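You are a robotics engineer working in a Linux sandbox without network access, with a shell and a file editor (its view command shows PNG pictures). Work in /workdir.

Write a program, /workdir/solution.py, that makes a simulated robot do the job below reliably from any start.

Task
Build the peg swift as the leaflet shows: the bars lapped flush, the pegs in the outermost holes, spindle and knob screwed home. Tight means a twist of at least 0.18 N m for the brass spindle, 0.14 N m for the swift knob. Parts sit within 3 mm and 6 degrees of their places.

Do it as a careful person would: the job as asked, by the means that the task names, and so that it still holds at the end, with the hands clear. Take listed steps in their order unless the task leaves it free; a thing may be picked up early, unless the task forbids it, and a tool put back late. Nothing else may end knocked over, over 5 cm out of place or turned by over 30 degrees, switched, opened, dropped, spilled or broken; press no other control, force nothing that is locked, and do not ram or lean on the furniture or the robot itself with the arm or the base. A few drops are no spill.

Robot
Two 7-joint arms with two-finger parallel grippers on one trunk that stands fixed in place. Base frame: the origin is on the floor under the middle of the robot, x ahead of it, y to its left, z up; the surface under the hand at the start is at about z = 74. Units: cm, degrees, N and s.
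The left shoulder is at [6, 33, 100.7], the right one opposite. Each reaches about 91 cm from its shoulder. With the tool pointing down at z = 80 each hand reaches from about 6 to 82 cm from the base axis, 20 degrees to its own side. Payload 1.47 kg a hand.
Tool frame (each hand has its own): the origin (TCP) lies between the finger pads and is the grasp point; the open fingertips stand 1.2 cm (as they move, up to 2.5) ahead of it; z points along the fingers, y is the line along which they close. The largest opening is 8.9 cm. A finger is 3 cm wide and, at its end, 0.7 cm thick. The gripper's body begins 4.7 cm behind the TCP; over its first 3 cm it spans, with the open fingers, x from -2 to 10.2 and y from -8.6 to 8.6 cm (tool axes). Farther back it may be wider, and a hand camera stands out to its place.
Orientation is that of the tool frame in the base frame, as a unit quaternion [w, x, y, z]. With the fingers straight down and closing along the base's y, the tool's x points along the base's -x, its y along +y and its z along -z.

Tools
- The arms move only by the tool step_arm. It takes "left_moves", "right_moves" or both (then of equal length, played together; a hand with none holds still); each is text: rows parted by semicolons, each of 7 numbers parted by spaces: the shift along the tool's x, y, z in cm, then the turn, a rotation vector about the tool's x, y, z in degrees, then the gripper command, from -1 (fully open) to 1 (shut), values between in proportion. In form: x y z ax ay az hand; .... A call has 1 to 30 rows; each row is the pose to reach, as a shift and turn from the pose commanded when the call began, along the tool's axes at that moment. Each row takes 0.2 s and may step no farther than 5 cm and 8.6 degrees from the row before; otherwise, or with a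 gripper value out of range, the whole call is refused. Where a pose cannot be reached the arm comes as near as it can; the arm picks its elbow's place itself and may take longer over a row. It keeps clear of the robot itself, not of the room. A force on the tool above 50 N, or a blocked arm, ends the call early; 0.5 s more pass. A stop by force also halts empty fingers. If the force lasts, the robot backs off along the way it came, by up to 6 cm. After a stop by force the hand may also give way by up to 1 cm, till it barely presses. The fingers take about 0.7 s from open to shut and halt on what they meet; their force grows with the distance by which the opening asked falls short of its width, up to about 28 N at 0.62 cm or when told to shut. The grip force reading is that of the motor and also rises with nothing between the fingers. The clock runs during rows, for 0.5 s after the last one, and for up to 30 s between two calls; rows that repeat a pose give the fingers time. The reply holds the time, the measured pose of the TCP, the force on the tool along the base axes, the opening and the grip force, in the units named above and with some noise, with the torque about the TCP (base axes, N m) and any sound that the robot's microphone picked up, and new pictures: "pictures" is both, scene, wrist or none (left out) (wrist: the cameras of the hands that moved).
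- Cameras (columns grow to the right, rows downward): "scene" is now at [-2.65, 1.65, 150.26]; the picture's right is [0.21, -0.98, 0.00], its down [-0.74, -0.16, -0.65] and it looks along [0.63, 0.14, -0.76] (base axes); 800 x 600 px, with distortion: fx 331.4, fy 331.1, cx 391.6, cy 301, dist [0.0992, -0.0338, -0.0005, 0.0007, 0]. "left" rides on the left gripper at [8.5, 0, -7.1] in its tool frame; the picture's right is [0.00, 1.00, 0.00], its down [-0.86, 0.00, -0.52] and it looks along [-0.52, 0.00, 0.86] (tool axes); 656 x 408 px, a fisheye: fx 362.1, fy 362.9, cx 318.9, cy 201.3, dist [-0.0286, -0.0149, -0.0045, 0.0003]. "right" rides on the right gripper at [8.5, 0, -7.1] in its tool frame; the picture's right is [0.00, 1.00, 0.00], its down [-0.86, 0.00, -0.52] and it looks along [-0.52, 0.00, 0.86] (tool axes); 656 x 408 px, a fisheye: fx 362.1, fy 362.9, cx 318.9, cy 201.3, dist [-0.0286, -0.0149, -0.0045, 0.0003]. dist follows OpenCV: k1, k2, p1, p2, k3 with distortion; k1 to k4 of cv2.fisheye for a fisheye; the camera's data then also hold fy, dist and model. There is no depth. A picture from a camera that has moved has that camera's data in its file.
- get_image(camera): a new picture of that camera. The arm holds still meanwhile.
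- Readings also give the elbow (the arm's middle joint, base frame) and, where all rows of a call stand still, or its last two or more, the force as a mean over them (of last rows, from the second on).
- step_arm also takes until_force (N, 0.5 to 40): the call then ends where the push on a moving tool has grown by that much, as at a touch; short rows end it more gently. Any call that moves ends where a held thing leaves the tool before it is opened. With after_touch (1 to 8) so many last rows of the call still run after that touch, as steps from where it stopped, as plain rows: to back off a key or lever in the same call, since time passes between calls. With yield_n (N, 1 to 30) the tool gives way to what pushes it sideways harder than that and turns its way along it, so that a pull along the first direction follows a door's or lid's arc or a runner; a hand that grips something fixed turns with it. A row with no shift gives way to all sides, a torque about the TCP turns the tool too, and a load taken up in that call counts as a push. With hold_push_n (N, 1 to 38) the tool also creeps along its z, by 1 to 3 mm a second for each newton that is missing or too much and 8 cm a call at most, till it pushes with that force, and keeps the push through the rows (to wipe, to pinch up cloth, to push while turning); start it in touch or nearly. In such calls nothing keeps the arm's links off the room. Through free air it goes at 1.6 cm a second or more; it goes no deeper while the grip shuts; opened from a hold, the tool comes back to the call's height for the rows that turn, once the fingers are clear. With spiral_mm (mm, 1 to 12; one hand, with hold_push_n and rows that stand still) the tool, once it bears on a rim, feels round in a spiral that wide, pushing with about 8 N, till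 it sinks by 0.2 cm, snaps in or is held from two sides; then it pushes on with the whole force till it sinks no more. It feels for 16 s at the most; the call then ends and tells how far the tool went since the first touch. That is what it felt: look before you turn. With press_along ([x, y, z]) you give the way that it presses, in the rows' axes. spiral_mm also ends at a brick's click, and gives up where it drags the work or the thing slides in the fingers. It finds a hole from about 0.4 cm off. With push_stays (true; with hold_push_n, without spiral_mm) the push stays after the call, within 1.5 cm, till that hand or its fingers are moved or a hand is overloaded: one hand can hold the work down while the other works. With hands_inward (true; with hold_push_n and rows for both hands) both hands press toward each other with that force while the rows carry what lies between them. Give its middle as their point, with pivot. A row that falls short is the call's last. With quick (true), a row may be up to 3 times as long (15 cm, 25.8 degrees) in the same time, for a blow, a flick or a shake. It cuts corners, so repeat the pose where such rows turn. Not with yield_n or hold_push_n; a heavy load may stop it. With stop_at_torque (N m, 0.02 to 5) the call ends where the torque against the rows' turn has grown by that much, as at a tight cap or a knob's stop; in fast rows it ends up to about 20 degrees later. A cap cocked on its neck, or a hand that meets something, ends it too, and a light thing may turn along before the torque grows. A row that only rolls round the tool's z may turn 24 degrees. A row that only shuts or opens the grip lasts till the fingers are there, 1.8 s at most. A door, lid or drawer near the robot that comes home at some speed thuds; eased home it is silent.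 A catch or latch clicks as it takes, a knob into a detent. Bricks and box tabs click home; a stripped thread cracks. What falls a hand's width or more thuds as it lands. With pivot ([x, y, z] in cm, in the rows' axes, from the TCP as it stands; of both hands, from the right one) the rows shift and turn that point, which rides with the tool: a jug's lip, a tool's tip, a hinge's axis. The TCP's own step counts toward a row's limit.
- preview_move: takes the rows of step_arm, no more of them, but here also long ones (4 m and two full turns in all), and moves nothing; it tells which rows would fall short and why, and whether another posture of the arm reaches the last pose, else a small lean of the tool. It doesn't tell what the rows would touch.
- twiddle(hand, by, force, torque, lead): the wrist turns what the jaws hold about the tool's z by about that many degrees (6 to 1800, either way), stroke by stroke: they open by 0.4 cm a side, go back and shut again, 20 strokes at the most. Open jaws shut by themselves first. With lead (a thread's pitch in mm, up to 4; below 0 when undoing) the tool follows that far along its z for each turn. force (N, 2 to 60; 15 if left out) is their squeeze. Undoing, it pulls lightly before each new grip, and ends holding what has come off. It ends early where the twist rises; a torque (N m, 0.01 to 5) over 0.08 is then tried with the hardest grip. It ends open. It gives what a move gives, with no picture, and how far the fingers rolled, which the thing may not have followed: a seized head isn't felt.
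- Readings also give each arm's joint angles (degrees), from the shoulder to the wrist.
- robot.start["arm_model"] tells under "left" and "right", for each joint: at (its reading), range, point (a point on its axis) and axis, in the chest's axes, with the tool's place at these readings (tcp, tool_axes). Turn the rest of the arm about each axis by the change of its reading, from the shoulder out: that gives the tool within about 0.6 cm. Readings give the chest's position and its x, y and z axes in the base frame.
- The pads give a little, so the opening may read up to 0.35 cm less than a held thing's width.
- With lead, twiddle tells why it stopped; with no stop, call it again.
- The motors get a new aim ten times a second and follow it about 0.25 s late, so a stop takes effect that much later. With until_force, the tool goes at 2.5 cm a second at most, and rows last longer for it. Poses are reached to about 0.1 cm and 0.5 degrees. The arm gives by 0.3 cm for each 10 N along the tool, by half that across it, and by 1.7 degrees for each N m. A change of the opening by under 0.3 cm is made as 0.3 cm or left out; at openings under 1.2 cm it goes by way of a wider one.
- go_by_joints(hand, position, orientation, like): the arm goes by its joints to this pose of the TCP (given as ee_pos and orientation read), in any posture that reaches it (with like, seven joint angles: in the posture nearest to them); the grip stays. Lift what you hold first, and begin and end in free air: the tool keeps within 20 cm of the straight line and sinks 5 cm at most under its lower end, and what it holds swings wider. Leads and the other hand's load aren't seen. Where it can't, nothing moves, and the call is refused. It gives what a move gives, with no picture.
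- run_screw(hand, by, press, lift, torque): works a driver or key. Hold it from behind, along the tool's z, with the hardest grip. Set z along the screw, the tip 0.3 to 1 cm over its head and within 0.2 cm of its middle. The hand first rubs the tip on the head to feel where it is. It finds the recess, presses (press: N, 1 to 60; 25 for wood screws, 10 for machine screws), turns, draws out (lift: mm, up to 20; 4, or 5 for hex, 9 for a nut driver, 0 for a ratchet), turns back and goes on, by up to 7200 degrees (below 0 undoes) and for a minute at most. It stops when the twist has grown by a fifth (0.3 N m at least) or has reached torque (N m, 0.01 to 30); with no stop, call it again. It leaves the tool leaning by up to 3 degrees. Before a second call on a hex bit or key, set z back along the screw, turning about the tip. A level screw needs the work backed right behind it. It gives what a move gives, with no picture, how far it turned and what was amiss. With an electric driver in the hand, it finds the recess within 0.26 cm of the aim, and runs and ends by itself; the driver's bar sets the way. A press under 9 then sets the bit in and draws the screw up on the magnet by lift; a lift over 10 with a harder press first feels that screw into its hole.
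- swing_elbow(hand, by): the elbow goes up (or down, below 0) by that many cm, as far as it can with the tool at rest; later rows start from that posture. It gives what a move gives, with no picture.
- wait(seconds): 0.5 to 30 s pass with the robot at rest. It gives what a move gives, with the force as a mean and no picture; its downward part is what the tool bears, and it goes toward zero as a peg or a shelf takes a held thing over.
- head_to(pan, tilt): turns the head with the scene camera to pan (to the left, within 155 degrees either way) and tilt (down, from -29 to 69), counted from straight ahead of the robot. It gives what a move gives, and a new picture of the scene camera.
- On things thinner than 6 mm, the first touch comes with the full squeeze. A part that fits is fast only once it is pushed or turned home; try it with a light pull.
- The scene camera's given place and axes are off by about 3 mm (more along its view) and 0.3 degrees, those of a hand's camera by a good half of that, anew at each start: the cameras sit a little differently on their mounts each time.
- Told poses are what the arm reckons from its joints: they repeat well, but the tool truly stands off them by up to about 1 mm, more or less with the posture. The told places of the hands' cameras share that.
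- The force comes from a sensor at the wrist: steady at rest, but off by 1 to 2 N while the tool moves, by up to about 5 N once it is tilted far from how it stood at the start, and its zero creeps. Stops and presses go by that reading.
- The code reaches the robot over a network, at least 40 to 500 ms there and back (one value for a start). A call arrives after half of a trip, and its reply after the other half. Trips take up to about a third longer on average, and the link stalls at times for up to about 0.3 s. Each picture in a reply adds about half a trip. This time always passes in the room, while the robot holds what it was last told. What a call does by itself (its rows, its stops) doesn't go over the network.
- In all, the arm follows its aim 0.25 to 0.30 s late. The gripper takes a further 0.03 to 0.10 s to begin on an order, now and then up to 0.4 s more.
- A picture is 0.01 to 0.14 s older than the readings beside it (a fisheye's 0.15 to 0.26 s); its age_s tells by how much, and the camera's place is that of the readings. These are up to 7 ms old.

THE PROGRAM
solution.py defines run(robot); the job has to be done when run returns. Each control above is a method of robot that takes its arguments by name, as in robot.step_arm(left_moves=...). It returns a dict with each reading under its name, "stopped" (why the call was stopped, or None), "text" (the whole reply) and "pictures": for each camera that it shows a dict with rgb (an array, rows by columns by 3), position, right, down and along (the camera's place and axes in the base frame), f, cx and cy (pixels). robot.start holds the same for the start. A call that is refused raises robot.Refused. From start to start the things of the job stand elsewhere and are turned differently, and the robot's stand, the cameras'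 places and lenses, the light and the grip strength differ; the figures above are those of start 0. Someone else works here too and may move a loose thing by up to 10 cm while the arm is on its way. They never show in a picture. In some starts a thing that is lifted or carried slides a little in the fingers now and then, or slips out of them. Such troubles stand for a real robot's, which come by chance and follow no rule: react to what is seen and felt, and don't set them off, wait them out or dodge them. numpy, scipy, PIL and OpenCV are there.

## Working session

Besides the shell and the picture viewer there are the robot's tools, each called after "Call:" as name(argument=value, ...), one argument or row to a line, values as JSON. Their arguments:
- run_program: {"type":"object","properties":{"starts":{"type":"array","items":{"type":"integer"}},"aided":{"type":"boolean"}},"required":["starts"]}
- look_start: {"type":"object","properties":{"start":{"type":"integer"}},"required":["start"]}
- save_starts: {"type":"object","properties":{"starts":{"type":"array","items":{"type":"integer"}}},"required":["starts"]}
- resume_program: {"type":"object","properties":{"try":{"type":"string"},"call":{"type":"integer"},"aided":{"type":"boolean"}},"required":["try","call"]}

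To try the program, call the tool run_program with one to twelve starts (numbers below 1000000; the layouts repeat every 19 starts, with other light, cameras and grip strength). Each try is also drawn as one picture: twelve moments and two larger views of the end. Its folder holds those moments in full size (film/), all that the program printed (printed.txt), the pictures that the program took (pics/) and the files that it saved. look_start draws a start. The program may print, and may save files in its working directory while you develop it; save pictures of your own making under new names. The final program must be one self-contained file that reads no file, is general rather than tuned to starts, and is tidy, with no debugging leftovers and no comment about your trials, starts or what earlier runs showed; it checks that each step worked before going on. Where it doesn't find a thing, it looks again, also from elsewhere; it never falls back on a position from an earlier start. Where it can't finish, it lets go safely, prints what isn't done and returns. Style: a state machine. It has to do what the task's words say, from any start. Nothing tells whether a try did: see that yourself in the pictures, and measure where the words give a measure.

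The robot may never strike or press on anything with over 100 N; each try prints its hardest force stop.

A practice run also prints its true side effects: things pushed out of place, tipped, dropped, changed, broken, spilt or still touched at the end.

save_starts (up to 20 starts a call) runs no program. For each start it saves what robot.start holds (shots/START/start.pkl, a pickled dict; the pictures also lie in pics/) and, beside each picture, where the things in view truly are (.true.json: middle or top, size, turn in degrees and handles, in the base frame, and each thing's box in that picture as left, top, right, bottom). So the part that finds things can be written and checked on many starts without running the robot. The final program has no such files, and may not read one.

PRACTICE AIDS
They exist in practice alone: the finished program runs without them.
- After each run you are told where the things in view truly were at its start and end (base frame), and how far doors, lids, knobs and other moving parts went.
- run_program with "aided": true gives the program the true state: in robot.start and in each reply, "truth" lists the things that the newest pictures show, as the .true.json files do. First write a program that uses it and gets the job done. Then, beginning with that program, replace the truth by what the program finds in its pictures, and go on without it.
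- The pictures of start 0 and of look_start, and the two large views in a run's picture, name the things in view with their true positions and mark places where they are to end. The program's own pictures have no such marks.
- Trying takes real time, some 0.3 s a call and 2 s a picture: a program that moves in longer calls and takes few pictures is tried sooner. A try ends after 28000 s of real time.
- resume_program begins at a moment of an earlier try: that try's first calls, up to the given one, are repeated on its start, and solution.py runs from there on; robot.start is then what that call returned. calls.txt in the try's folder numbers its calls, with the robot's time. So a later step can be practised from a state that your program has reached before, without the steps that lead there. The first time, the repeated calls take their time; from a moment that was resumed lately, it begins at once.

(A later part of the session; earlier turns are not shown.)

Call:
run_program(
  starts=[1,9,10,12,13,15],
)

```text
start 1: the program ran to its end; ended at 2941 s after 1491 calls; force stops 0; side effects: none; picture: runs/032_start1/film.png
truly, at the start (base frame, cm): 
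truly, at the end (base frame, cm): lower swift foot middle [55.9, 4.3, 75.1], turned -107.0 degrees; swift cross foot middle [55.9, 4.2, 75.1], turned 163.0 degrees; swift arm middle [55.9, 4.2, 81.1], turned 159.0 degrees; swift arm middle [55.9, 4.2, 81.1], turned -110.0 degrees; swift peg middle [38.1, 10.9, 85.6], turned -161.0 degrees; swift peg middle [62.5, 21.9, 85.6], turned -16.0 degrees; swift peg middle [53.1, -12.6, 74.9], turned 142.0 degrees; swift peg middle [49.2, -13.6, 85.6], turned -70.0 degrees; brass spindle middle [55.9, 4.3, 78.8], turned -110.0 degrees; swift knob middle [55.9, 4.3, 83.2], turned -89.0 degrees
17] fit locate share 0.82 -> [ 69.28 -20.66  76.32] -0.0 
   [1324] feel right False tcp [ 69.34 -20.65  84.73]
   [1326] take fourth peg right at [ 69.28 -20.66  76.32] yaw -160 open 2.05 held [0.04 0.   8.42] goal [ 49.6  -13.47  82.  ]
   [1329] fit in_hand share 0.80 -> [ 51.02 -17.33  85.92] 0.0 moved [-0.03  0.04 -0.04] [-0.04 -0.44 -0.  ]
   [1329] fit bars share 0.92 -> [55.81  4.26 80.2 ] -20.9 
   [1336] lift_both by -0.00 -0.30 L z 83.07 [ 0.77  0.1  -0.02] R [ 0.07 -0.2   0.17] short 1.64
   [1337] lift_both by -0.00 -0.30 L z 83.09 [0.81 0.03 0.44] R [ 0.26 -0.44  0.53] short 1.36
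   [1338] lift_both by -0.02 -0.30 L z 83.11 [ 0.79 -0.05  1.  ] R [ 0.14 -0.71  1.42] short 1.10
   [1339] lift_both by -0.04 -0.30 L z 83.12 [ 0.52 -0.1   2.18] R [ 0.17 -0.54  1.65] short 0.83
   [1340] lift_both by -0.05 -0.30 L z 83.10 [1.04 0.11 3.12] R [-0.07 -0.47  2.14] short 0.59
   [1341] lift_both by -0.03 -0.15 L z 83.09 [0.43 0.92 3.87] R [-0.34 -0.5   1.77] short 0.37
   [1342] lift_both by -0.02 -0.30 L z 83.09 [0.26 1.21 4.08] R [-0.07 -0.29  2.38] short 0.10
   [1343] lift_both by -0.02 -0.15 L z 83.12 [0.35 1.14 4.38] R [-0.08 -0.58  3.02] short 0.02
   [1344] lift_both by -0.05 -0.15 L z 83.15 [0.24 0.76 5.93] R [-0.17 -0.45  4.48] short -0.06
   [1345] lift_both by -0.08 -0.15 L z 83.18 [0.36 0.91 6.88] R [-0.36 -1.3   5.55] short -0.14
   [1346] lift_both by -0.11 -0.15 L z 83.20 [-0.95  1.52  9.43] R [-0.97 -1.7   7.4 ] short -0.18
   [1347] lift_both by -0.13 -0.15 L z 83.25 [-2.    1.97 11.95] R [-1.22 -1.41  9.23] short -0.24
   [1348] lift_both by -0.18 -0.15 L z 83.25 [-2.09  2.65 14.12] R [-1.38 -1.4  10.42] short -0.25
   [1349] lift_both by 0.73 0.32 L z 83.30 [1.71 0.9  4.37] R [ 0.44 -1.19  4.67] short -0.32
   [1354] fit bars share 0.89 -> [55.85  4.22 80.2 ] -20.5 
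   [1354] fit is_seated share 0.72 -> [ 49.17 -13.52  81.91] 0.3 
   [1354] is_seated fourth peg True rise -0.09
== PEGS at call 1360
   [1368] fit STRAY share 0.18 -> [ 45.44 -31.81  82.37] 89.6 up [-1.   -0.01  0.06]
   [1425] survey t 2815 cpu 336 missing ['third peg']
While setting the pegs in the outermost holes: a peg is nowhere to be seen.
== PEGS at call 1425
   [1433] fit STRAY share 0.18 -> [ 45.48 -32.09  82.43] 89.2 up [-1.   -0.05  0.08]
   [1490] survey t 2940 cpu 350 missing ['third peg']
While setting the pegs in the outermost holes: a peg is nowhere to be seen.
Not done: setting the pegs in the outermost holes; turning the arms as the leaflet shows them.

start 9: the program ran to its end; ended at 1948 s after 934 calls; force stops 0; side effects: none; picture: runs/032_start9/film.png
truly, at the start (base frame, cm): 
truly, at the end (base frame, cm): lower swift foot middle [56.0, 12.4, 75.1], turned 0.0 degrees; swift cross foot middle [56.0, 12.4, 75.1], turned 90.0 degrees; swift arm middle [56.0, 12.4, 81.1], turned 46.0 degrees; swift arm middle [55.9, 12.4, 81.1], turned -44.0 degrees; swift peg middle [69.5, -0.9, 85.6], turned -29.0 degrees; swift peg middle [69.2, 26.0, 85.6], turned 62.0 degrees; swift peg middle [42.4, 25.7, 85.6], turned 152.0 degrees; swift peg middle [42.7, -1.2, 85.6], turned -135.0 degrees; brass spindle middle [56.0, 12.4, 78.8], turned 58.0 degrees; swift knob middle [56.0, 12.4, 83.2], turned -129.0 degrees
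.68 -9.36 85.97] 0.2 moved [ 0.04  0.09 -0.07] [-0.45 -0.29 -0.01]
   [868] fit bars share 0.72 -> [56.   12.3  80.23] 70.2 
   [875] lift_both by -0.00 -0.30 L z 83.14 [ 0.36  0.61 -0.44] R [-0.84 -0.08 -0.11] short 1.59
   [876] lift_both by -0.00 -0.30 L z 83.14 [0.27 0.46 0.03] R [-0.52  0.3   0.62] short 1.31
   [877] lift_both by -0.00 -0.30 L z 83.17 [-0.22  0.25  0.51] R [-1.11  0.12  1.67] short 1.04
   [878] lift_both by -0.03 -0.30 L z 83.17 [-0.44  0.26  1.99] R [-1.18  0.07  2.46] short 0.82
   [879] lift_both by -0.03 -0.15 L z 83.17 [-0.29  0.24  2.29] R [-1.06  0.08  2.99] short 0.69
   [880] lift_both by -0.03 -0.15 L z 83.18 [0.36 0.5  3.26] R [-1.07 -0.25  3.27] short 0.50
   [881] lift_both by -0.04 -0.15 L z 83.17 [0.36 0.53 3.33] R [-0.92 -0.15  3.23] short 0.40
   [882] lift_both by -0.03 -0.15 L z 83.17 [0.36 0.52 3.32] R [-0.77  0.02  3.06] short 0.19
   [883] lift_both by -0.03 -0.15 L z 83.14 [-0.94  0.56  4.63] R [-0.91  0.28  2.98] short 0.10
   [884] lift_both by -0.00 -0.15 L z 83.15 [-0.83  0.52  4.64] R [-0.76  0.56  2.78] short -0.12
   [885] lift_both by -0.01 -0.15 L z 83.16 [-0.94  0.45  4.89] R [-0.88  1.03  3.36] short -0.17
   [886] lift_both by -0.02 -0.15 L z 83.20 [-0.73  0.64  5.26] R [-1.56 -0.43  5.  ] short -0.23
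   [887] lift_both by -0.06 -0.15 L z 83.24 [-1.09  0.84  7.02] R [-1.88 -0.79  6.55] short -0.30
   [888] lift_both by -0.10 -0.15 L z 83.27 [-1.36  0.88  8.42] R [-1.59 -0.85  7.89] short -0.37
   [889] lift_both by -0.13 -0.15 L z 83.31 [-2.34  1.19 11.27] R [-2.4  -1.4   9.59] short -0.41
   [890] lift_both by -0.17 -0.15 L z 83.32 [-2.66  1.68 13.77] R [-2.39 -0.86 10.91] short -0.44
   [891] lift_both by 0.68 0.33 L z 83.38 [ 1.26 -0.52  3.58] R [-0.12  0.17  4.48] short -0.52
   [896] fit bars share 0.71 -> [55.9  12.21 80.22] 70.6 
   [896] fit is_seated share 0.68 -> [49.61 -5.55 81.79] 0.3 
   [896] is_seated fourth peg True rise -0.24
Done: setting the pegs in the outermost holes.
== ALIGN at call 902
   [903] survey t 1892 cpu 145 missing []
   [906] fit bars share 0.71 -> [56.09 12.31 80.24] 71.4 
   [906] fit bars share 1.00 -> [56.04 12.42 73.99] -180.1 
   [912] fit bars share 0.68 -> [55.89 12.16 80.23] 70.7 
   [917] feel left False tcp [45.49 15.82 82.98]
== ALIGN at call 926
   [927] survey t 1933 cpu 148 missing []
   [930] fit bars share 1.00 -> [55.96 12.36 80.24] 45.7 
   [930] fit bars share 1.00 -> [56.03 12.43 74.  ] -180.0 
Done: turning the arms as the leaflet shows them.

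start 10: the program ran to its end; ended at 1671 s after 797 calls; force stops 0; side effects: none; picture: runs/032_start10/film.png
truly, at the start (base frame, cm): 
truly, at the end (base frame, cm): 
[711] roll 2 M 0.13 j7 140 z 5.55
   [712] roll 2 M 0.12 j7 138 z 5.52
   [713] roll 2 M 0.15 j7 136 z 5.48
   [714] roll 2 M 0.09 j7 133 z 5.43
   [715] roll 2 M 0.08 j7 131 z 5.39
   [716] roll 2 M 0.03 j7 128 z 5.35
   [717] roll 2 M -0.03 j7 126 z 5.31
   [718] roll 2 M -0.05 j7 124 z 5.27
   [719] roll 2 M 0.18 j7 122 z 5.23
   [720] roll 2 M 0.25 j7 120 z 5.23
   [721] roll 2 M 0.25 j7 118 z 5.20
   [722] roll 2 M 0.21 j7 115 z 5.12
   [726] fit bars share 0.82 -> [60.82  3.05 73.97] -170.1 
   [729] roll 135 M -0.14 j7 149 z 5.58
   [730] roll 2 M 0.10 j7 147 z 5.59
   [731] roll 2 M 0.26 j7 145 z 5.56
   [732] roll 2 M 0.20 j7 143 z 5.51
   [733] roll 2 M 0.18 j7 140 z 5.47
   [734] roll 2 M 0.15 j7 138 z 5.45
   [735] roll 2 M 0.14 j7 136 z 5.41
   [736] roll 2 M 0.10 j7 134 z 5.37
   [737] roll 2 M 0.06 j7 131 z 5.33
   [738] roll 2 M 0.06 j7 129 z 5.29
   [739] roll 2 M 0.03 j7 126 z 5.24
   [740] roll 2 M 0.00 j7 124 z 5.18
   [744] fit bars share 0.72 -> [61.03  3.05 73.98] -170.8 
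   [747] roll 135 M -0.17 j7 148 z 5.53
   [748] roll 2 M 0.16 j7 146 z 5.54
   [749] roll 2 M 0.27 j7 144 z 5.51
   [750] roll 2 M 0.24 j7 141 z 5.48
   [751] roll 2 M 0.19 j7 140 z 5.44
   [752] roll 2 M 0.17 j7 137 z 5.40
   [753] roll 2 M 0.17 j7 134 z 5.36
   [754] roll 2 M 0.10 j7 132 z 5.32
   [755] roll 2 M 0.09 j7 130 z 5.28
   [756] roll 2 M 0.05 j7 128 z 5.24
   [757] roll 2 M 0.06 j7 125 z 5.21
   [758] roll 2 M -0.08 j7 123 z 5.16
   [759] roll 2 M -0.01 j7 120 z 5.12
   [763] fit bars share 0.84 -> [61.36  3.09 74.01] -172.3 
   [766] roll 135 M -0.24 j7 150 z 5.61
   [767] roll 2 M 0.09 j7 148 z 5.60
   [768] roll 2 M 0.23 j7 146 z 5.55
   [769] roll 2 M 0.25 j7 144 z 5.53
   [770] roll 2 M 0.22 j7 141 z 5.48
   [771] roll 2 M 0.16 j7 139 z 5.44
   [772] roll 2 M 0.19 j7 136 z 5.41
   [773] roll 2 M 0.10 j7 134 z 5.37
   [774] roll 2 M 0.06 j7 132 z 5.35
   [775] roll 2 M 0.07 j7 130 z 5.31
   [776] roll 2 M 0.04 j7 127 z 5.26
   [777] roll 2 M 0.03 j7 125 z 5.22
   [778] roll 2 M -0.01 j7 123 z 5.20
While screwing the spindle home: the swift is not where it was.
== TIGHTEN_SPINDLE at call 785
   [786] survey t 1641 cpu 94 missing []
While screwing the spindle home: the swift is not where it was.
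Not done: screwing the spindle home; putting on the washer; putting on the lower arm; lapping the upper arm over it; starting the knob on its thread; screwing the knob home; setting the pegs in the outermost holes; turning the arms as the leaflet shows them.

start 12: the program ran to its end; ended at 2046 s after 959 calls; force stops 0; side effects: none; picture: runs/032_start12/film.png
truly, at the start (base frame, cm): 
truly, at the end (base frame, cm): lower swift foot middle [54.3, -4.8, 75.1], turned -137.0 degrees; swift cross foot middle [54.3, -4.8, 75.1], turned -47.0 degrees; swift arm middle [54.4, -4.8, 81.1], turned -92.0 degrees; swift arm middle [54.4, -4.8, 81.1], turned 177.0 degrees; swift peg middle [53.7, -23.8, 85.6], turned -56.0 degrees; swift peg middle [73.3, -5.8, 85.6], turned 34.0 degrees; swift peg middle [55.1, 14.2, 85.6], turned 125.0 degrees; swift peg middle [35.4, -3.8, 85.6], turned -148.0 degrees; swift knob middle [54.3, -4.8, 83.2], turned -46.0 degrees
fit bars share 0.79 -> [54.24 -4.86 80.21] -110.3 
   [872] feel left False tcp [43.94 -1.06 83.04]
   [881] fit locate share 0.76 -> [ 75.31 -31.82  76.32] -0.1 
   [889] feel right False tcp [ 75.32 -31.83  84.8 ]
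   [891] take fourth peg right at [ 75.31 -31.82  76.32] yaw -180 open 2.04 held [-0.    0.    8.39] goal [ 47.74 -22.72  82.  ]
   [894] fit in_hand share 0.82 -> [ 46.35 -18.83  85.98] 19.8 moved [-0.04 -0.04 -0.04] [ 0.44 -0.64  0.02]
   [894] fit bars share 0.90 -> [54.27 -4.8  80.21] -200.2 
   [904] lift_both by -0.00 -0.30 L z 83.03 [0.3  0.56 0.38] R [ 0.13 -0.2  -0.08] short 1.63
   [905] lift_both by -0.00 -0.30 L z 83.04 [0.11 0.39 1.66] R [ 0.24 -0.04  0.87] short 1.29
   [906] lift_both by -0.01 -0.30 L z 83.06 [0.24 0.47 2.14] R [0.16 0.12 1.05] short 1.04
   [907] lift_both by -0.03 -0.30 L z 83.07 [0.07 0.4  2.92] R [-0.08 -0.25  1.65] short 0.71
   [908] lift_both by -0.04 -0.30 L z 83.07 [0.11 0.35 2.95] R [ 0.02 -0.24  1.69] short 0.45
   [909] lift_both by -0.04 -0.30 L z 83.04 [-0.1   0.79  4.  ] R [ 0.07 -0.13  1.68] short 0.13
   [910] lift_both by -0.01 -0.30 L z 83.07 [-0.25  0.63  4.4 ] R [-0.09 -0.36  2.4 ] short -0.07
   [911] lift_both by -0.04 -0.15 L z 83.14 [-0.5   0.55  5.26] R [-0.37 -0.75  4.15] short -0.15
   [912] lift_both by -0.11 -0.15 L z 83.15 [-1.39  1.39  7.46] R [-0.84 -0.76  5.54] short -0.17
   [913] lift_both by -0.12 -0.15 L z 83.19 [-0.55  0.6   8.69] R [-0.23 -0.87  6.63] short -0.27
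   [914] lift_both by -0.16 -0.15 L z 83.18 [-1.39  1.27 11.42] R [-0.79 -0.98  8.44] short -0.31
   [915] lift_both by -0.15 -0.15 L z 83.18 [-2.32  2.1  14.03] R [-0.99 -0.99 10.06] short -0.32
   [916] lift_both by 0.71 0.31 L z 83.26 [ 1.31 -0.55  4.39] R [ 0.84 -0.79  4.12] short -0.42
   [921] fit bars share 0.89 -> [54.31 -4.78 80.21] -200.0 
   [921] fit is_seated share 0.66 -> [ 47.81 -22.57  82.  ] 20.2 
   [921] is_seated fourth peg True rise -0.00
Done: setting the pegs in the outermost holes.
== ALIGN at call 927
   [928] survey t 1985 cpu 162 missing []
   [931] fit bars share 0.99 -> [54.21 -4.84 80.21] -200.4 
   [931] fit bars share 1.00 -> [54.29 -4.9  74.01] 42.8 
   [937] fit bars share 0.84 -> [54.3  -4.82 80.23] -200.2 
   [943] feel left False tcp [43.96 -0.96 82.98]
== ALIGN at call 951
   [952] survey t 2030 cpu 164 missing []
   [955] fit bars share 0.90 -> [54.24 -4.91 80.25] 87.3 
   [955] fit bars share 1.00 -> [54.25 -4.87 74.01] 42.7 
Done: turning the arms as the leaflet shows them.

start 13: the program ran to its end; ended at 803 s after 324 calls; force stops 0; side effects: none; picture: runs/032_start13/film.png
truly, at the start (base frame, cm): 
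truly, at the end (base frame, cm): lower swift foot middle [58.3, -0.7, 75.1], turned -167.0 degrees; swift cross foot middle [58.3, -0.8, 75.1], turned -76.0 degrees; nylon spacer middle [54.9, -6.1, 74.5], turned -23.0 degrees; swift arm middle [48.3, 38.2, 74.9], turned 90.0 degrees; swift arm middle [62.1, 44.1, 74.9], turned -85.0 degrees; swift peg middle [62.3, -28.0, 80.0], turned -90.0 degrees; swift peg middle [69.3, -28.0, 80.0], turned -90.0 degrees; swift peg middle [62.3, -34.0, 80.0], turned -90.0 degrees; swift peg middle [69.3, -34.0, 80.0], turned -90.0 degrees; brass spindle middle [58.3, -0.7, 78.8], turned -67.0 degrees; swift knob middle [64.0, -48.0, 75.1], turned -107.0 degrees
[56.43 -0.84 79.11] load z 4.08
   [231] fit bars share 0.98 -> [58.08 -0.89 73.97] 14.9 
   [231] fit is_seated share 0.79 -> [58.1 -0.9 78.1] 0.0 
   [231] is_seated spindle True rise 0.07
Done: standing the spindle in the feet.
== TIGHTEN_SPINDLE at call 234
   [235] survey t 554 cpu 65 missing []
   [242] fit bars share 0.90 -> [58.13 -0.88 73.96] 14.8 
   [245] roll 135 M 0.03 j7 -21 z 5.57
   [246] roll 135 M 0.02 j7 103 z 5.54
   [247] roll 52 M 0.03 j7 152 z 5.51
   [251] fit bars share 0.97 -> [58.11 -0.89 73.97] 14.8 
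   [254] roll 135 M 0.03 j7 -7 z 5.60
   [255] roll 135 M 0.02 j7 118 z 5.54
   [256] roll 37 M 0.03 j7 153 z 5.53
   [260] fit bars share 0.96 -> [58.14 -0.89 73.97] 14.9 
   [263] roll 135 M 0.04 j7 -6 z 5.52
   [264] roll 135 M 0.02 j7 118 z 5.46
   [265] roll 37 M -0.02 j7 152 z 5.45
   [269] fit bars share 0.97 -> [58.14 -0.89 73.96] 14.9 
   [272] roll 135 M 0.02 j7 -6 z 5.56
   [273] roll 135 M 0.02 j7 117 z 5.51
   [274] roll 38 M 0.00 j7 152 z 5.50
   [278] fit bars share 0.97 -> [58.14 -0.88 73.97] 14.9 
   [281] roll 135 M 0.02 j7 -6 z 5.58
   [282] roll 135 M -0.11 j7 44 z 5.58
   [283] roll 2 M 0.29 j7 46 z 5.57
   [284] roll 2 M 0.41 j7 48 z 5.57
   [287] fit bars share 0.97 -> [58.25 -0.73 73.99] 13.1 
   [287] fit is_seated share 0.84 -> [58.27 -0.73 77.7 ] -1.7 
   [287] is_seated spindle True rise -0.02
Done: screwing the spindle home.
== WASHER at call 290
   [291] survey t 724 cpu 69 missing []
   [295] fit locate share 0.92 -> [48.65  4.52 74.06] 0.0 
   [300] feel right False tcp [48.66  4.54 76.71]
   [302] take washer right at [48.65  4.52 74.06] yaw -140 open 3.79 held [-0.03  0.    2.77] goal [58.25 -0.73 79.22]
   [306] DROPPED washer at [54.44 -4.05 85.1 ] row 10 of 10
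While putting on the washer: the washer has slipped out.
== WASHER at call 310
   [318] fit STRAY share 0.99 -> [54.91 -6.15 73.94] 0.0 up [-0.03 -0.    1.  ]
   [321] survey t 792 cpu 71 missing []
While putting on the washer: there is no way to take the washer.
== WASHER at call 321
   [322] survey t 794 cpu 74 missing []
While putting on the washer: there is no way to take the washer.
== WASHER at call 322
   [323] survey t 798 cpu 77 missing []
While putting on the washer: there is no way to take the washer.
Not done: putting on the washer; putting on the lower arm; lapping the upper arm over it; starting the knob on its thread; screwing the knob home; setting the pegs in the outermost holes; turning the arms as the leaflet shows them.

start 15: the program ran to its end; ended at 1145 s after 529 calls; force stops 0; side effects: none; picture: runs/032_start15/film.png
truly, at the start (base frame, cm): 
truly, at the end (base frame, cm): lower swift foot middle [56.7, 6.2, 75.1], turned 176.0 degrees; swift cross foot middle [56.7, 6.3, 75.1], turned 86.0 degrees; swift arm middle [56.8, 6.2, 81.1], turned -20.0 degrees; swift arm middle [56.8, 6.2, 81.1], turned -110.0 degrees; swift peg middle [51.0, -19.3, 80.0], turned -87.0 degrees; swift peg middle [58.0, -18.9, 80.0], turned -87.0 degrees; swift peg middle [51.3, -25.3, 80.0], turned -87.0 degrees; swift peg middle [58.3, -24.9, 80.0], turned -87.0 degrees; brass spindle middle [56.7, 6.2, 78.8], turned 164.0 degrees; swift knob middle [50.4, 1.3, 75.1], turned -75.0 degrees
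32] load z 6.62
   [427] wiggle 0.32 short 0.44 F [-0.8 -0.6  1.8]
   [429] feel left True tcp [52.73  7.68 83.33] load z 6.62
   [432] fit in_hand share 0.85 -> [58.37 10.76 85.68] -200.2 moved [-0.15 -0.04  0.38] [-0.04 -2.66  0.06]
   [432] fit bars share 0.80 -> [56.69  6.17 73.96] -4.2 
   [437] feel left True tcp [52.55  7.66 83.09] load z 6.18
   [440] fit bars share 0.90 -> [56.76  6.1  80.2 ] -200.0 
   [440] fit is_seated share 0.91 -> [56.76  6.1  80.2 ] -200.0 
   [440] is_seated lower arm True rise -0.01
Done: putting on the lower arm.
== UPPER_ARM at call 443
   [444] survey t 976 cpu 114 missing []
   [448] fit locate share 1.00 -> [60.04 54.02 74.  ] 73.3 
   [453] feel left False tcp [58.84 49.79 76.71]
   [455] take upper arm left at [60.04 54.02 74.  ] yaw -107 open 3.61 held [4.44 0.   2.74] goal [56.76  6.1  80.21]
   [458] fit in_hand share 0.77 -> [52.07  7.91 86.03] 70.3 moved [ 0.01 -0.    0.03] [-0.03 -0.07 -0.1 ]
   [458] fit bars share 0.80 -> [56.72  6.13 80.21] -199.9 
   [465] feel left True tcp [55.27  1.93 82.93] load z 6.15
   [468] fit bars share 0.90 -> [56.79  6.11 80.17] -199.8 
   [468] fit is_seated share 0.93 -> [56.8   6.13 80.17] 70.2 
   [468] is_seated upper arm True rise -0.04
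Done: lapping the upper arm over it.
== KNOB at call 471
   [472] survey t 1034 cpu 118 missing []
   [476] fit locate share 0.91 -> [ 74.83 -18.67  74.01] -0.0 
   [484] feel right False tcp [ 74.79 -18.72  76.78]
   [487] take knob right at [ 74.83 -18.67  74.01] yaw -160 open 3.08 held [-0.01 -0.    2.76] goal [56.79  6.11 82.91]
   [491] DROPPED knob at [52.98  2.84 85.17] row 17 of 17
While starting the knob on its thread: the knob has slipped out.
== KNOB at call 495
   [503] fit STRAY share 0.79 -> [50.39  1.29 74.68] -0.1 up [-0.02  0.04  1.  ]
   [506] survey t 1096 cpu 119 missing []
While starting the knob on its thread: there is no way to take the knob.
== KNOB at call 506
   [514] fit STRAY share 0.77 -> [50.39  1.28 74.63] -0.0 up [-0.02  0.03  1.  ]
   [517] survey t 1120 cpu 121 missing []
While starting the knob on its thread: there is no way to take the knob.
== KNOB at call 517
   [525] fit STRAY share 0.85 -> [50.37  1.27 74.7 ] -0.2 up [-0.05  0.01  1.  ]
   [528] survey t 1143 cpu 123 missing []
While starting the knob on its thread: there is no way to take the knob.
Not done: starting the knob on its thread; screwing the knob home; setting the pegs in the outermost holes; turning the arms as the leaflet shows them.
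```

```bash
cd /workdir; ls; ls runs | tail -20; wc -l dev/src/*.py; cat dev/tail.py; cat dev/build.py
```

```text
dev
pics
runs
shots
solution.py
start0
027_start8
028_start0
028_start11
028_start14
028_start3
028_start8
029_start1
029_start2
029_start4
029_start5
029_start6
029_start7
030_start6
031_start2
032_start1
032_start10
032_start12
032_start13
032_start15
032_start9
   20 dev/src/00_head.py
  214 dev/src/10_geom.py
   62 dev/src/20_picture.py
  154 dev/src/25_fit.py
  243 dev/src/30_parts.py
  272 dev/src/35_survey.py
  140 dev/src/40_hand.py
  269 dev/src/50_plan.py
  549 dev/src/60_skills.py
  177 dev/src/70_machine.py
 2100 total


# ---- development only
import pickle as _pk, base64 as _b64, zlib as _zl, traceback as _tb, time as _tm, sys as _sys
np.set_printoptions(precision=2, suppress=True, linewidth=170)
_D = dict(log=[], n=0, pics=[], tag='', builder=None, fits=[], states={})
_oc = Rig.call
def _call(self, control, **kw):
    try: o = _oc(self, control, **kw)
    except Setback as e:
        _D['log'].append((control, kw, {'refused': str(e)})); raise
    _D['n'] += 1
    _D['log'].append((control, kw, {k: v for k, v in o.items() if k != 'pictures'}))
    _D['last'] = o.get('pictures')
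    if o.get('clock', 0) > _LIMIT: raise KeyboardInterrupt
    if o.get('sound'): print('   [%d] SOUND' % _D['n'], o['sound'])
    if o.get('stopped') and 'changed by as much' not in o['stopped'] and 'torque grew' not in o['stopped']: print('   [%d] STOP' % _D['n'], o['stopped'][:150])
    return o
Rig.call = _call
def _state(b):
    return dict(table_z=b.bench.table_z, edges=b.bench.table_edges, site=b.bench.planned_site and tuple(b.bench.planned_site),
                things=[(t.pose and tuple(t.pose), t.built) for t in b.bench.things], more=[(t.last_pose and tuple(t.last_pose), t.astray) for t in b.bench.things], rack_yaw=b.bench.rack_yaw, offset=b.sight.scene_offset.copy(),
                mounts=[h.mount for h in b.hands], asked=[h.asked_opening for h in b.hands],
                load=b.load and (b.bench.things.index(b.load.thing), tuple(b.load.held)))
def _keep(name, pic, hand=None):
    P = dict(_D['last'][name]); P['rgb'] = cv2.imencode('.jpg', np.asarray(P['rgb'])[..., ::-1], [cv2.IMWRITE_JPEG_QUALITY, 96, cv2.IMWRITE_JPEG_SAMPLING_FACTOR, cv2.IMWRITE_JPEG_SAMPLING_FACTOR_444])[1].tobytes()
    pic.number = _D['n']
    _D['pics'].append(dict(n=_D['n'], name=name, data=P, who=_sys._getframe(2).f_code.co_name, tag=_D['tag'], state=_state(_D['builder']),
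                           tool=hand and tuple(hand.pose), opening=hand and hand.opening, mount=hand and hand.mount))
_ol = Hand.look
def _look(self):
    p = _ol(self); _keep(self.name, p, self); return p
Hand.look = _look
_os = Sight.scene
def _scene(self, *a):
    p = _os(self, *a); _keep('scene', p); return p
Sight.scene = _scene
def _note(pics, outline, pose, who, extra=''):
    sh = fit(pics, outline, lambda v: pose.shifted(v), (1e-3,) * 3, (2,))[1]
    for pic in pics:
        uv = pic.project(placed(outline, pose, pic.camera.at)[:, 0])
        _D['fits'].append(dict(n=pic.number, who=who, uv=uv.astype(np.float32), ok=pic.shows(uv), share=sh, pose=tuple(pose)))
    print('   [%d] fit %s share %.2f' % (pic.number, who, sh), '->', pose.at, '%.1f' % pose.yaw, extra)
_olf = level_fit
def level_fit(pictures, outline, pose, *a):
    r = _olf(pictures, outline, pose, *a); f = _sys._getframe(1)
    while f.f_code.co_name == 'find_near': f = f.f_back
    if f.f_code.co_name != 'locate_bars': _note(pictures, outline, r[0], f.f_code.co_name)
    return r
_olb = Sight.locate_bars
def _lb(self, picture, bars):
    r = _olb(self, picture, bars); _note([self.uncovered(picture, bars, bars[0].pose.at[2] + bars[0].shape.top + .3)], lapped(bars), r, 'bars'); return r
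Sight.locate_bars = _lb
_oih = Sight.in_hand
def _ih(picture, tool, shape, held):
    r = _oih(picture, tool, shape, held); _note([picture], shape.outline, tool @ r, 'in_hand', 'moved %s %s' % (r.at - held.at, rotvec(r.axes @ held.axes.T))); return r
Sight.in_hand = staticmethod(_ih)
_off = free_fit
def free_fit(pictures, outline, frame, *a):
    r = _off(pictures, outline, frame, *a)
    if _sys._getframe(1).f_code.co_name != 'refit': _note(pictures, outline, frame @ r[0], 'STRAY', 'up %s' % (frame @ r[0]).axes[2])
    return r
_ocarry = Builder.carry
def _carry(self):
    load = self.load; rng = _D['rng']; key = load.thing.name.split()[-1]
    if _D['drops'] < _DROPS and _D.setdefault('dropped', []).count(load.thing.name) < 1 and rng.random() < _ODDS.get(key, 0):
        _D['drops'] += 1; _D['dropped'].append(load.thing.name); k = min(len(load.route), rng.integers(3, len(load.route) + 4))
        load.hand.move(load.hand.pose.shifted(2.5 * UP), step=0.6); poses = load.route[2:k]
        if poses[:-3]: load.hand.follow(poses[:-3])
        poses = between(load.hand.pose, poses[-3:][0]) + poses[-3:][1:] + poses[-1:] * 3
        name = load.hand.name + '_moves'; rows = load.hand.rows(poses, load.hand.pose)[name].split(';')
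        rows[-4:] = [r.rsplit(' ', 1)[0] + ' %.3f' % (1 - 2 * (load.hand.opening + .35) / 8.9) for r in rows[-4:]]
        self.rig.call('step_arm', **{name: ';'.join(rows)}); load.hand.open_to(0)
        print('   [%d] DROPPED %s at %s row %d of %d' % (_D['n'], load.thing.name, load.pose.at, k, len(load.route)))
        self.check_grip(); raise Setback('not dropped')
    _ocarry(self)
Builder.carry = _carry
def _wrap(cls, name, show):
    o = getattr(cls, name)
    def f(self, *a, **k):
        r = o(self, *a, **k); t = show(self, r, *a)
        if t: print('   [%d] %s %s' % (_D['n'], name, t))
        return r
    setattr(cls, name, f)
_wrap(Hand, 'feel', lambda s, r, *a: '%s %s tcp %s' % (s.name, r, s.pose.at) + (' load z %.2f' % (_D['builder'].load.pose.at[2] - _D['builder'].bench.table_z) if _D['builder'].load else ''))
_wrap(Builder, 'take', lambda s, r, *a: '%s %s at %s yaw %.0f open %.2f held %s goal %s' % (a[0].name, r.hand.name, a[0].pose.at, r.hand.pose.yaw, r.hand.opening, s.load.held.at, r.goal.at))
_wrap(Builder, 'touch_table', lambda s, r: '%.2f' % s.bench.table_z)
_wrap(Builder, 'lift_both', lambda s, r, *a: 'by %.2f %.2f L z %.2f %s R %s short %.2f' % (*a, s.left.pose.at[2], s.left.reading('mean force'), s.right.reading('mean force'), s.shortfall()))
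_wrap(Sight, 'is_seated', lambda s, r, *a: '%s %s rise %.2f' % (a[1].name, r, _D['fits'][-1]['pose'][0][2] - a[1].pose.at[2]))
_wrap(Hand, 'roll', lambda s, r, *a: a[0] > 0 and '%.0f M %.2f j7 %.0f z %.2f' % (a[0], s.reading('moment')[2], s.joints[6], s.pose.at[2] - _D['builder'].bench.table_z))
_wrap(Hand, 'wiggle', lambda s, r, *a: '%.2f short %.2f F %s' % (a[0], _D['builder'].shortfall(), s.reading('contact_force')))
_wrap(Builder, 'survey', lambda s, r: 't %.0f cpu %.0f missing %s' % (s.rig.readings['clock'], _tm.process_time(), [t.name for t in s.bench.missing()]))
_osv = Builder.survey
def _survey(self):
    self.park(*self.hands)
    if _sys._getframe(1).f_code.co_name == 'advance':
        st = _sys._getframe(1).f_locals['state']; _D['tag'] = st.name
        _D['states'][_D['n']] = (st.name, _state(self)); print('== %s at call %d' % (st.name, _D['n']))
        if st.name == _STOP: raise KeyboardInterrupt
    _osv(self)
Builder.survey = _survey
def run(robot):
    m = Machine(robot); b = _D['builder'] = m.builder; first = State.CALIBRATE
    if _RESUME:
        _D['n'], name, s = _pk.loads(_zl.decompress(_b64.b64decode(_RESUME))); first = State[name]
        b.bench.table_z, b.bench.table_edges, b.sight.scene_offset = s['table_z'], s['edges'], s['offset']
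        b.bench.planned_site = s['site'] and Pose(*s['site'])
        for t, (p, built) in zip(b.bench.things, s['things']): t.pose, t.built = p and Pose(*p), built
        for t, (p, a) in zip(b.bench.things, s.get('more', ())): t.last_pose, t.astray = p and Pose(*p), a
        b.bench.rack_yaw = s.get('rack_yaw', b.bench.rack.pose and b.bench.rack.pose.yaw)
        for h, mo, a in zip(b.hands, s['mounts'], s['asked']): h.mount, h.asked_opening = mo, a
    _D['drops'] = 0; _D['rng'] = np.random.default_rng(int(abs(robot.start['left_ee_pos'][0] * 100 + robot.start['right_ee_pos'][2] * 1e4)) + _SEED)
    n0 = _D['n']; Machine.MOST_SETBACKS = _SETBACKS
    try: m.run(first)
    except KeyboardInterrupt: print('stopped on purpose')
    except Exception: _tb.print_exc(file=_sys.stdout)
    finally:
        _pk.dump((n0, _D['log']), open('log.pkl', 'wb')); _pk.dump({k: _D[k] for k in ('pics', 'fits', 'states')}, open('dev.pkl', 'wb'))
    robot.head_to(pan=8, tilt=48)
"""build.py [final] | [stop=STATE] [resume=RUNDIR:CALL]"""
import glob,sys,pickle,base64,zlib
a=dict(x.split('=') if '=' in x else (x,1) for x in sys.argv[1:])
s=''.join(open(f).read() for f in sorted(glob.glob('/workdir/dev/src/*.py')))
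if 'final' not in a:
    r=None
    if 'resume' in a:
        d,n=a['resume'].split(':'); st=pickle.load(open('/workdir/runs/'+d+'/dev.pkl','rb'))['states'][int(n)]
        r=base64.b64encode(zlib.compress(pickle.dumps((int(n),*st)))).decode()
    s+=open('/workdir/dev/tail.py').read()+'_RESUME=%r\n_STOP=%r\n_LIMIT=%s\n_SETBACKS=%s\n'%(r,a.get('stop'),a.get('limit',2200),a.get('setbacks',3))
if 'final' not in a: s+='_DROPS=%s\n_ODDS=dict(%s)\n_SEED=%s\n'%(a.get('drops',0),a.get('odds','').replace(':','='),a.get('seed',0))
compile(s,'solution.py','exec'); open('/workdir/solution.py','w').write(s); print(len(s.splitlines()),'lines')
```

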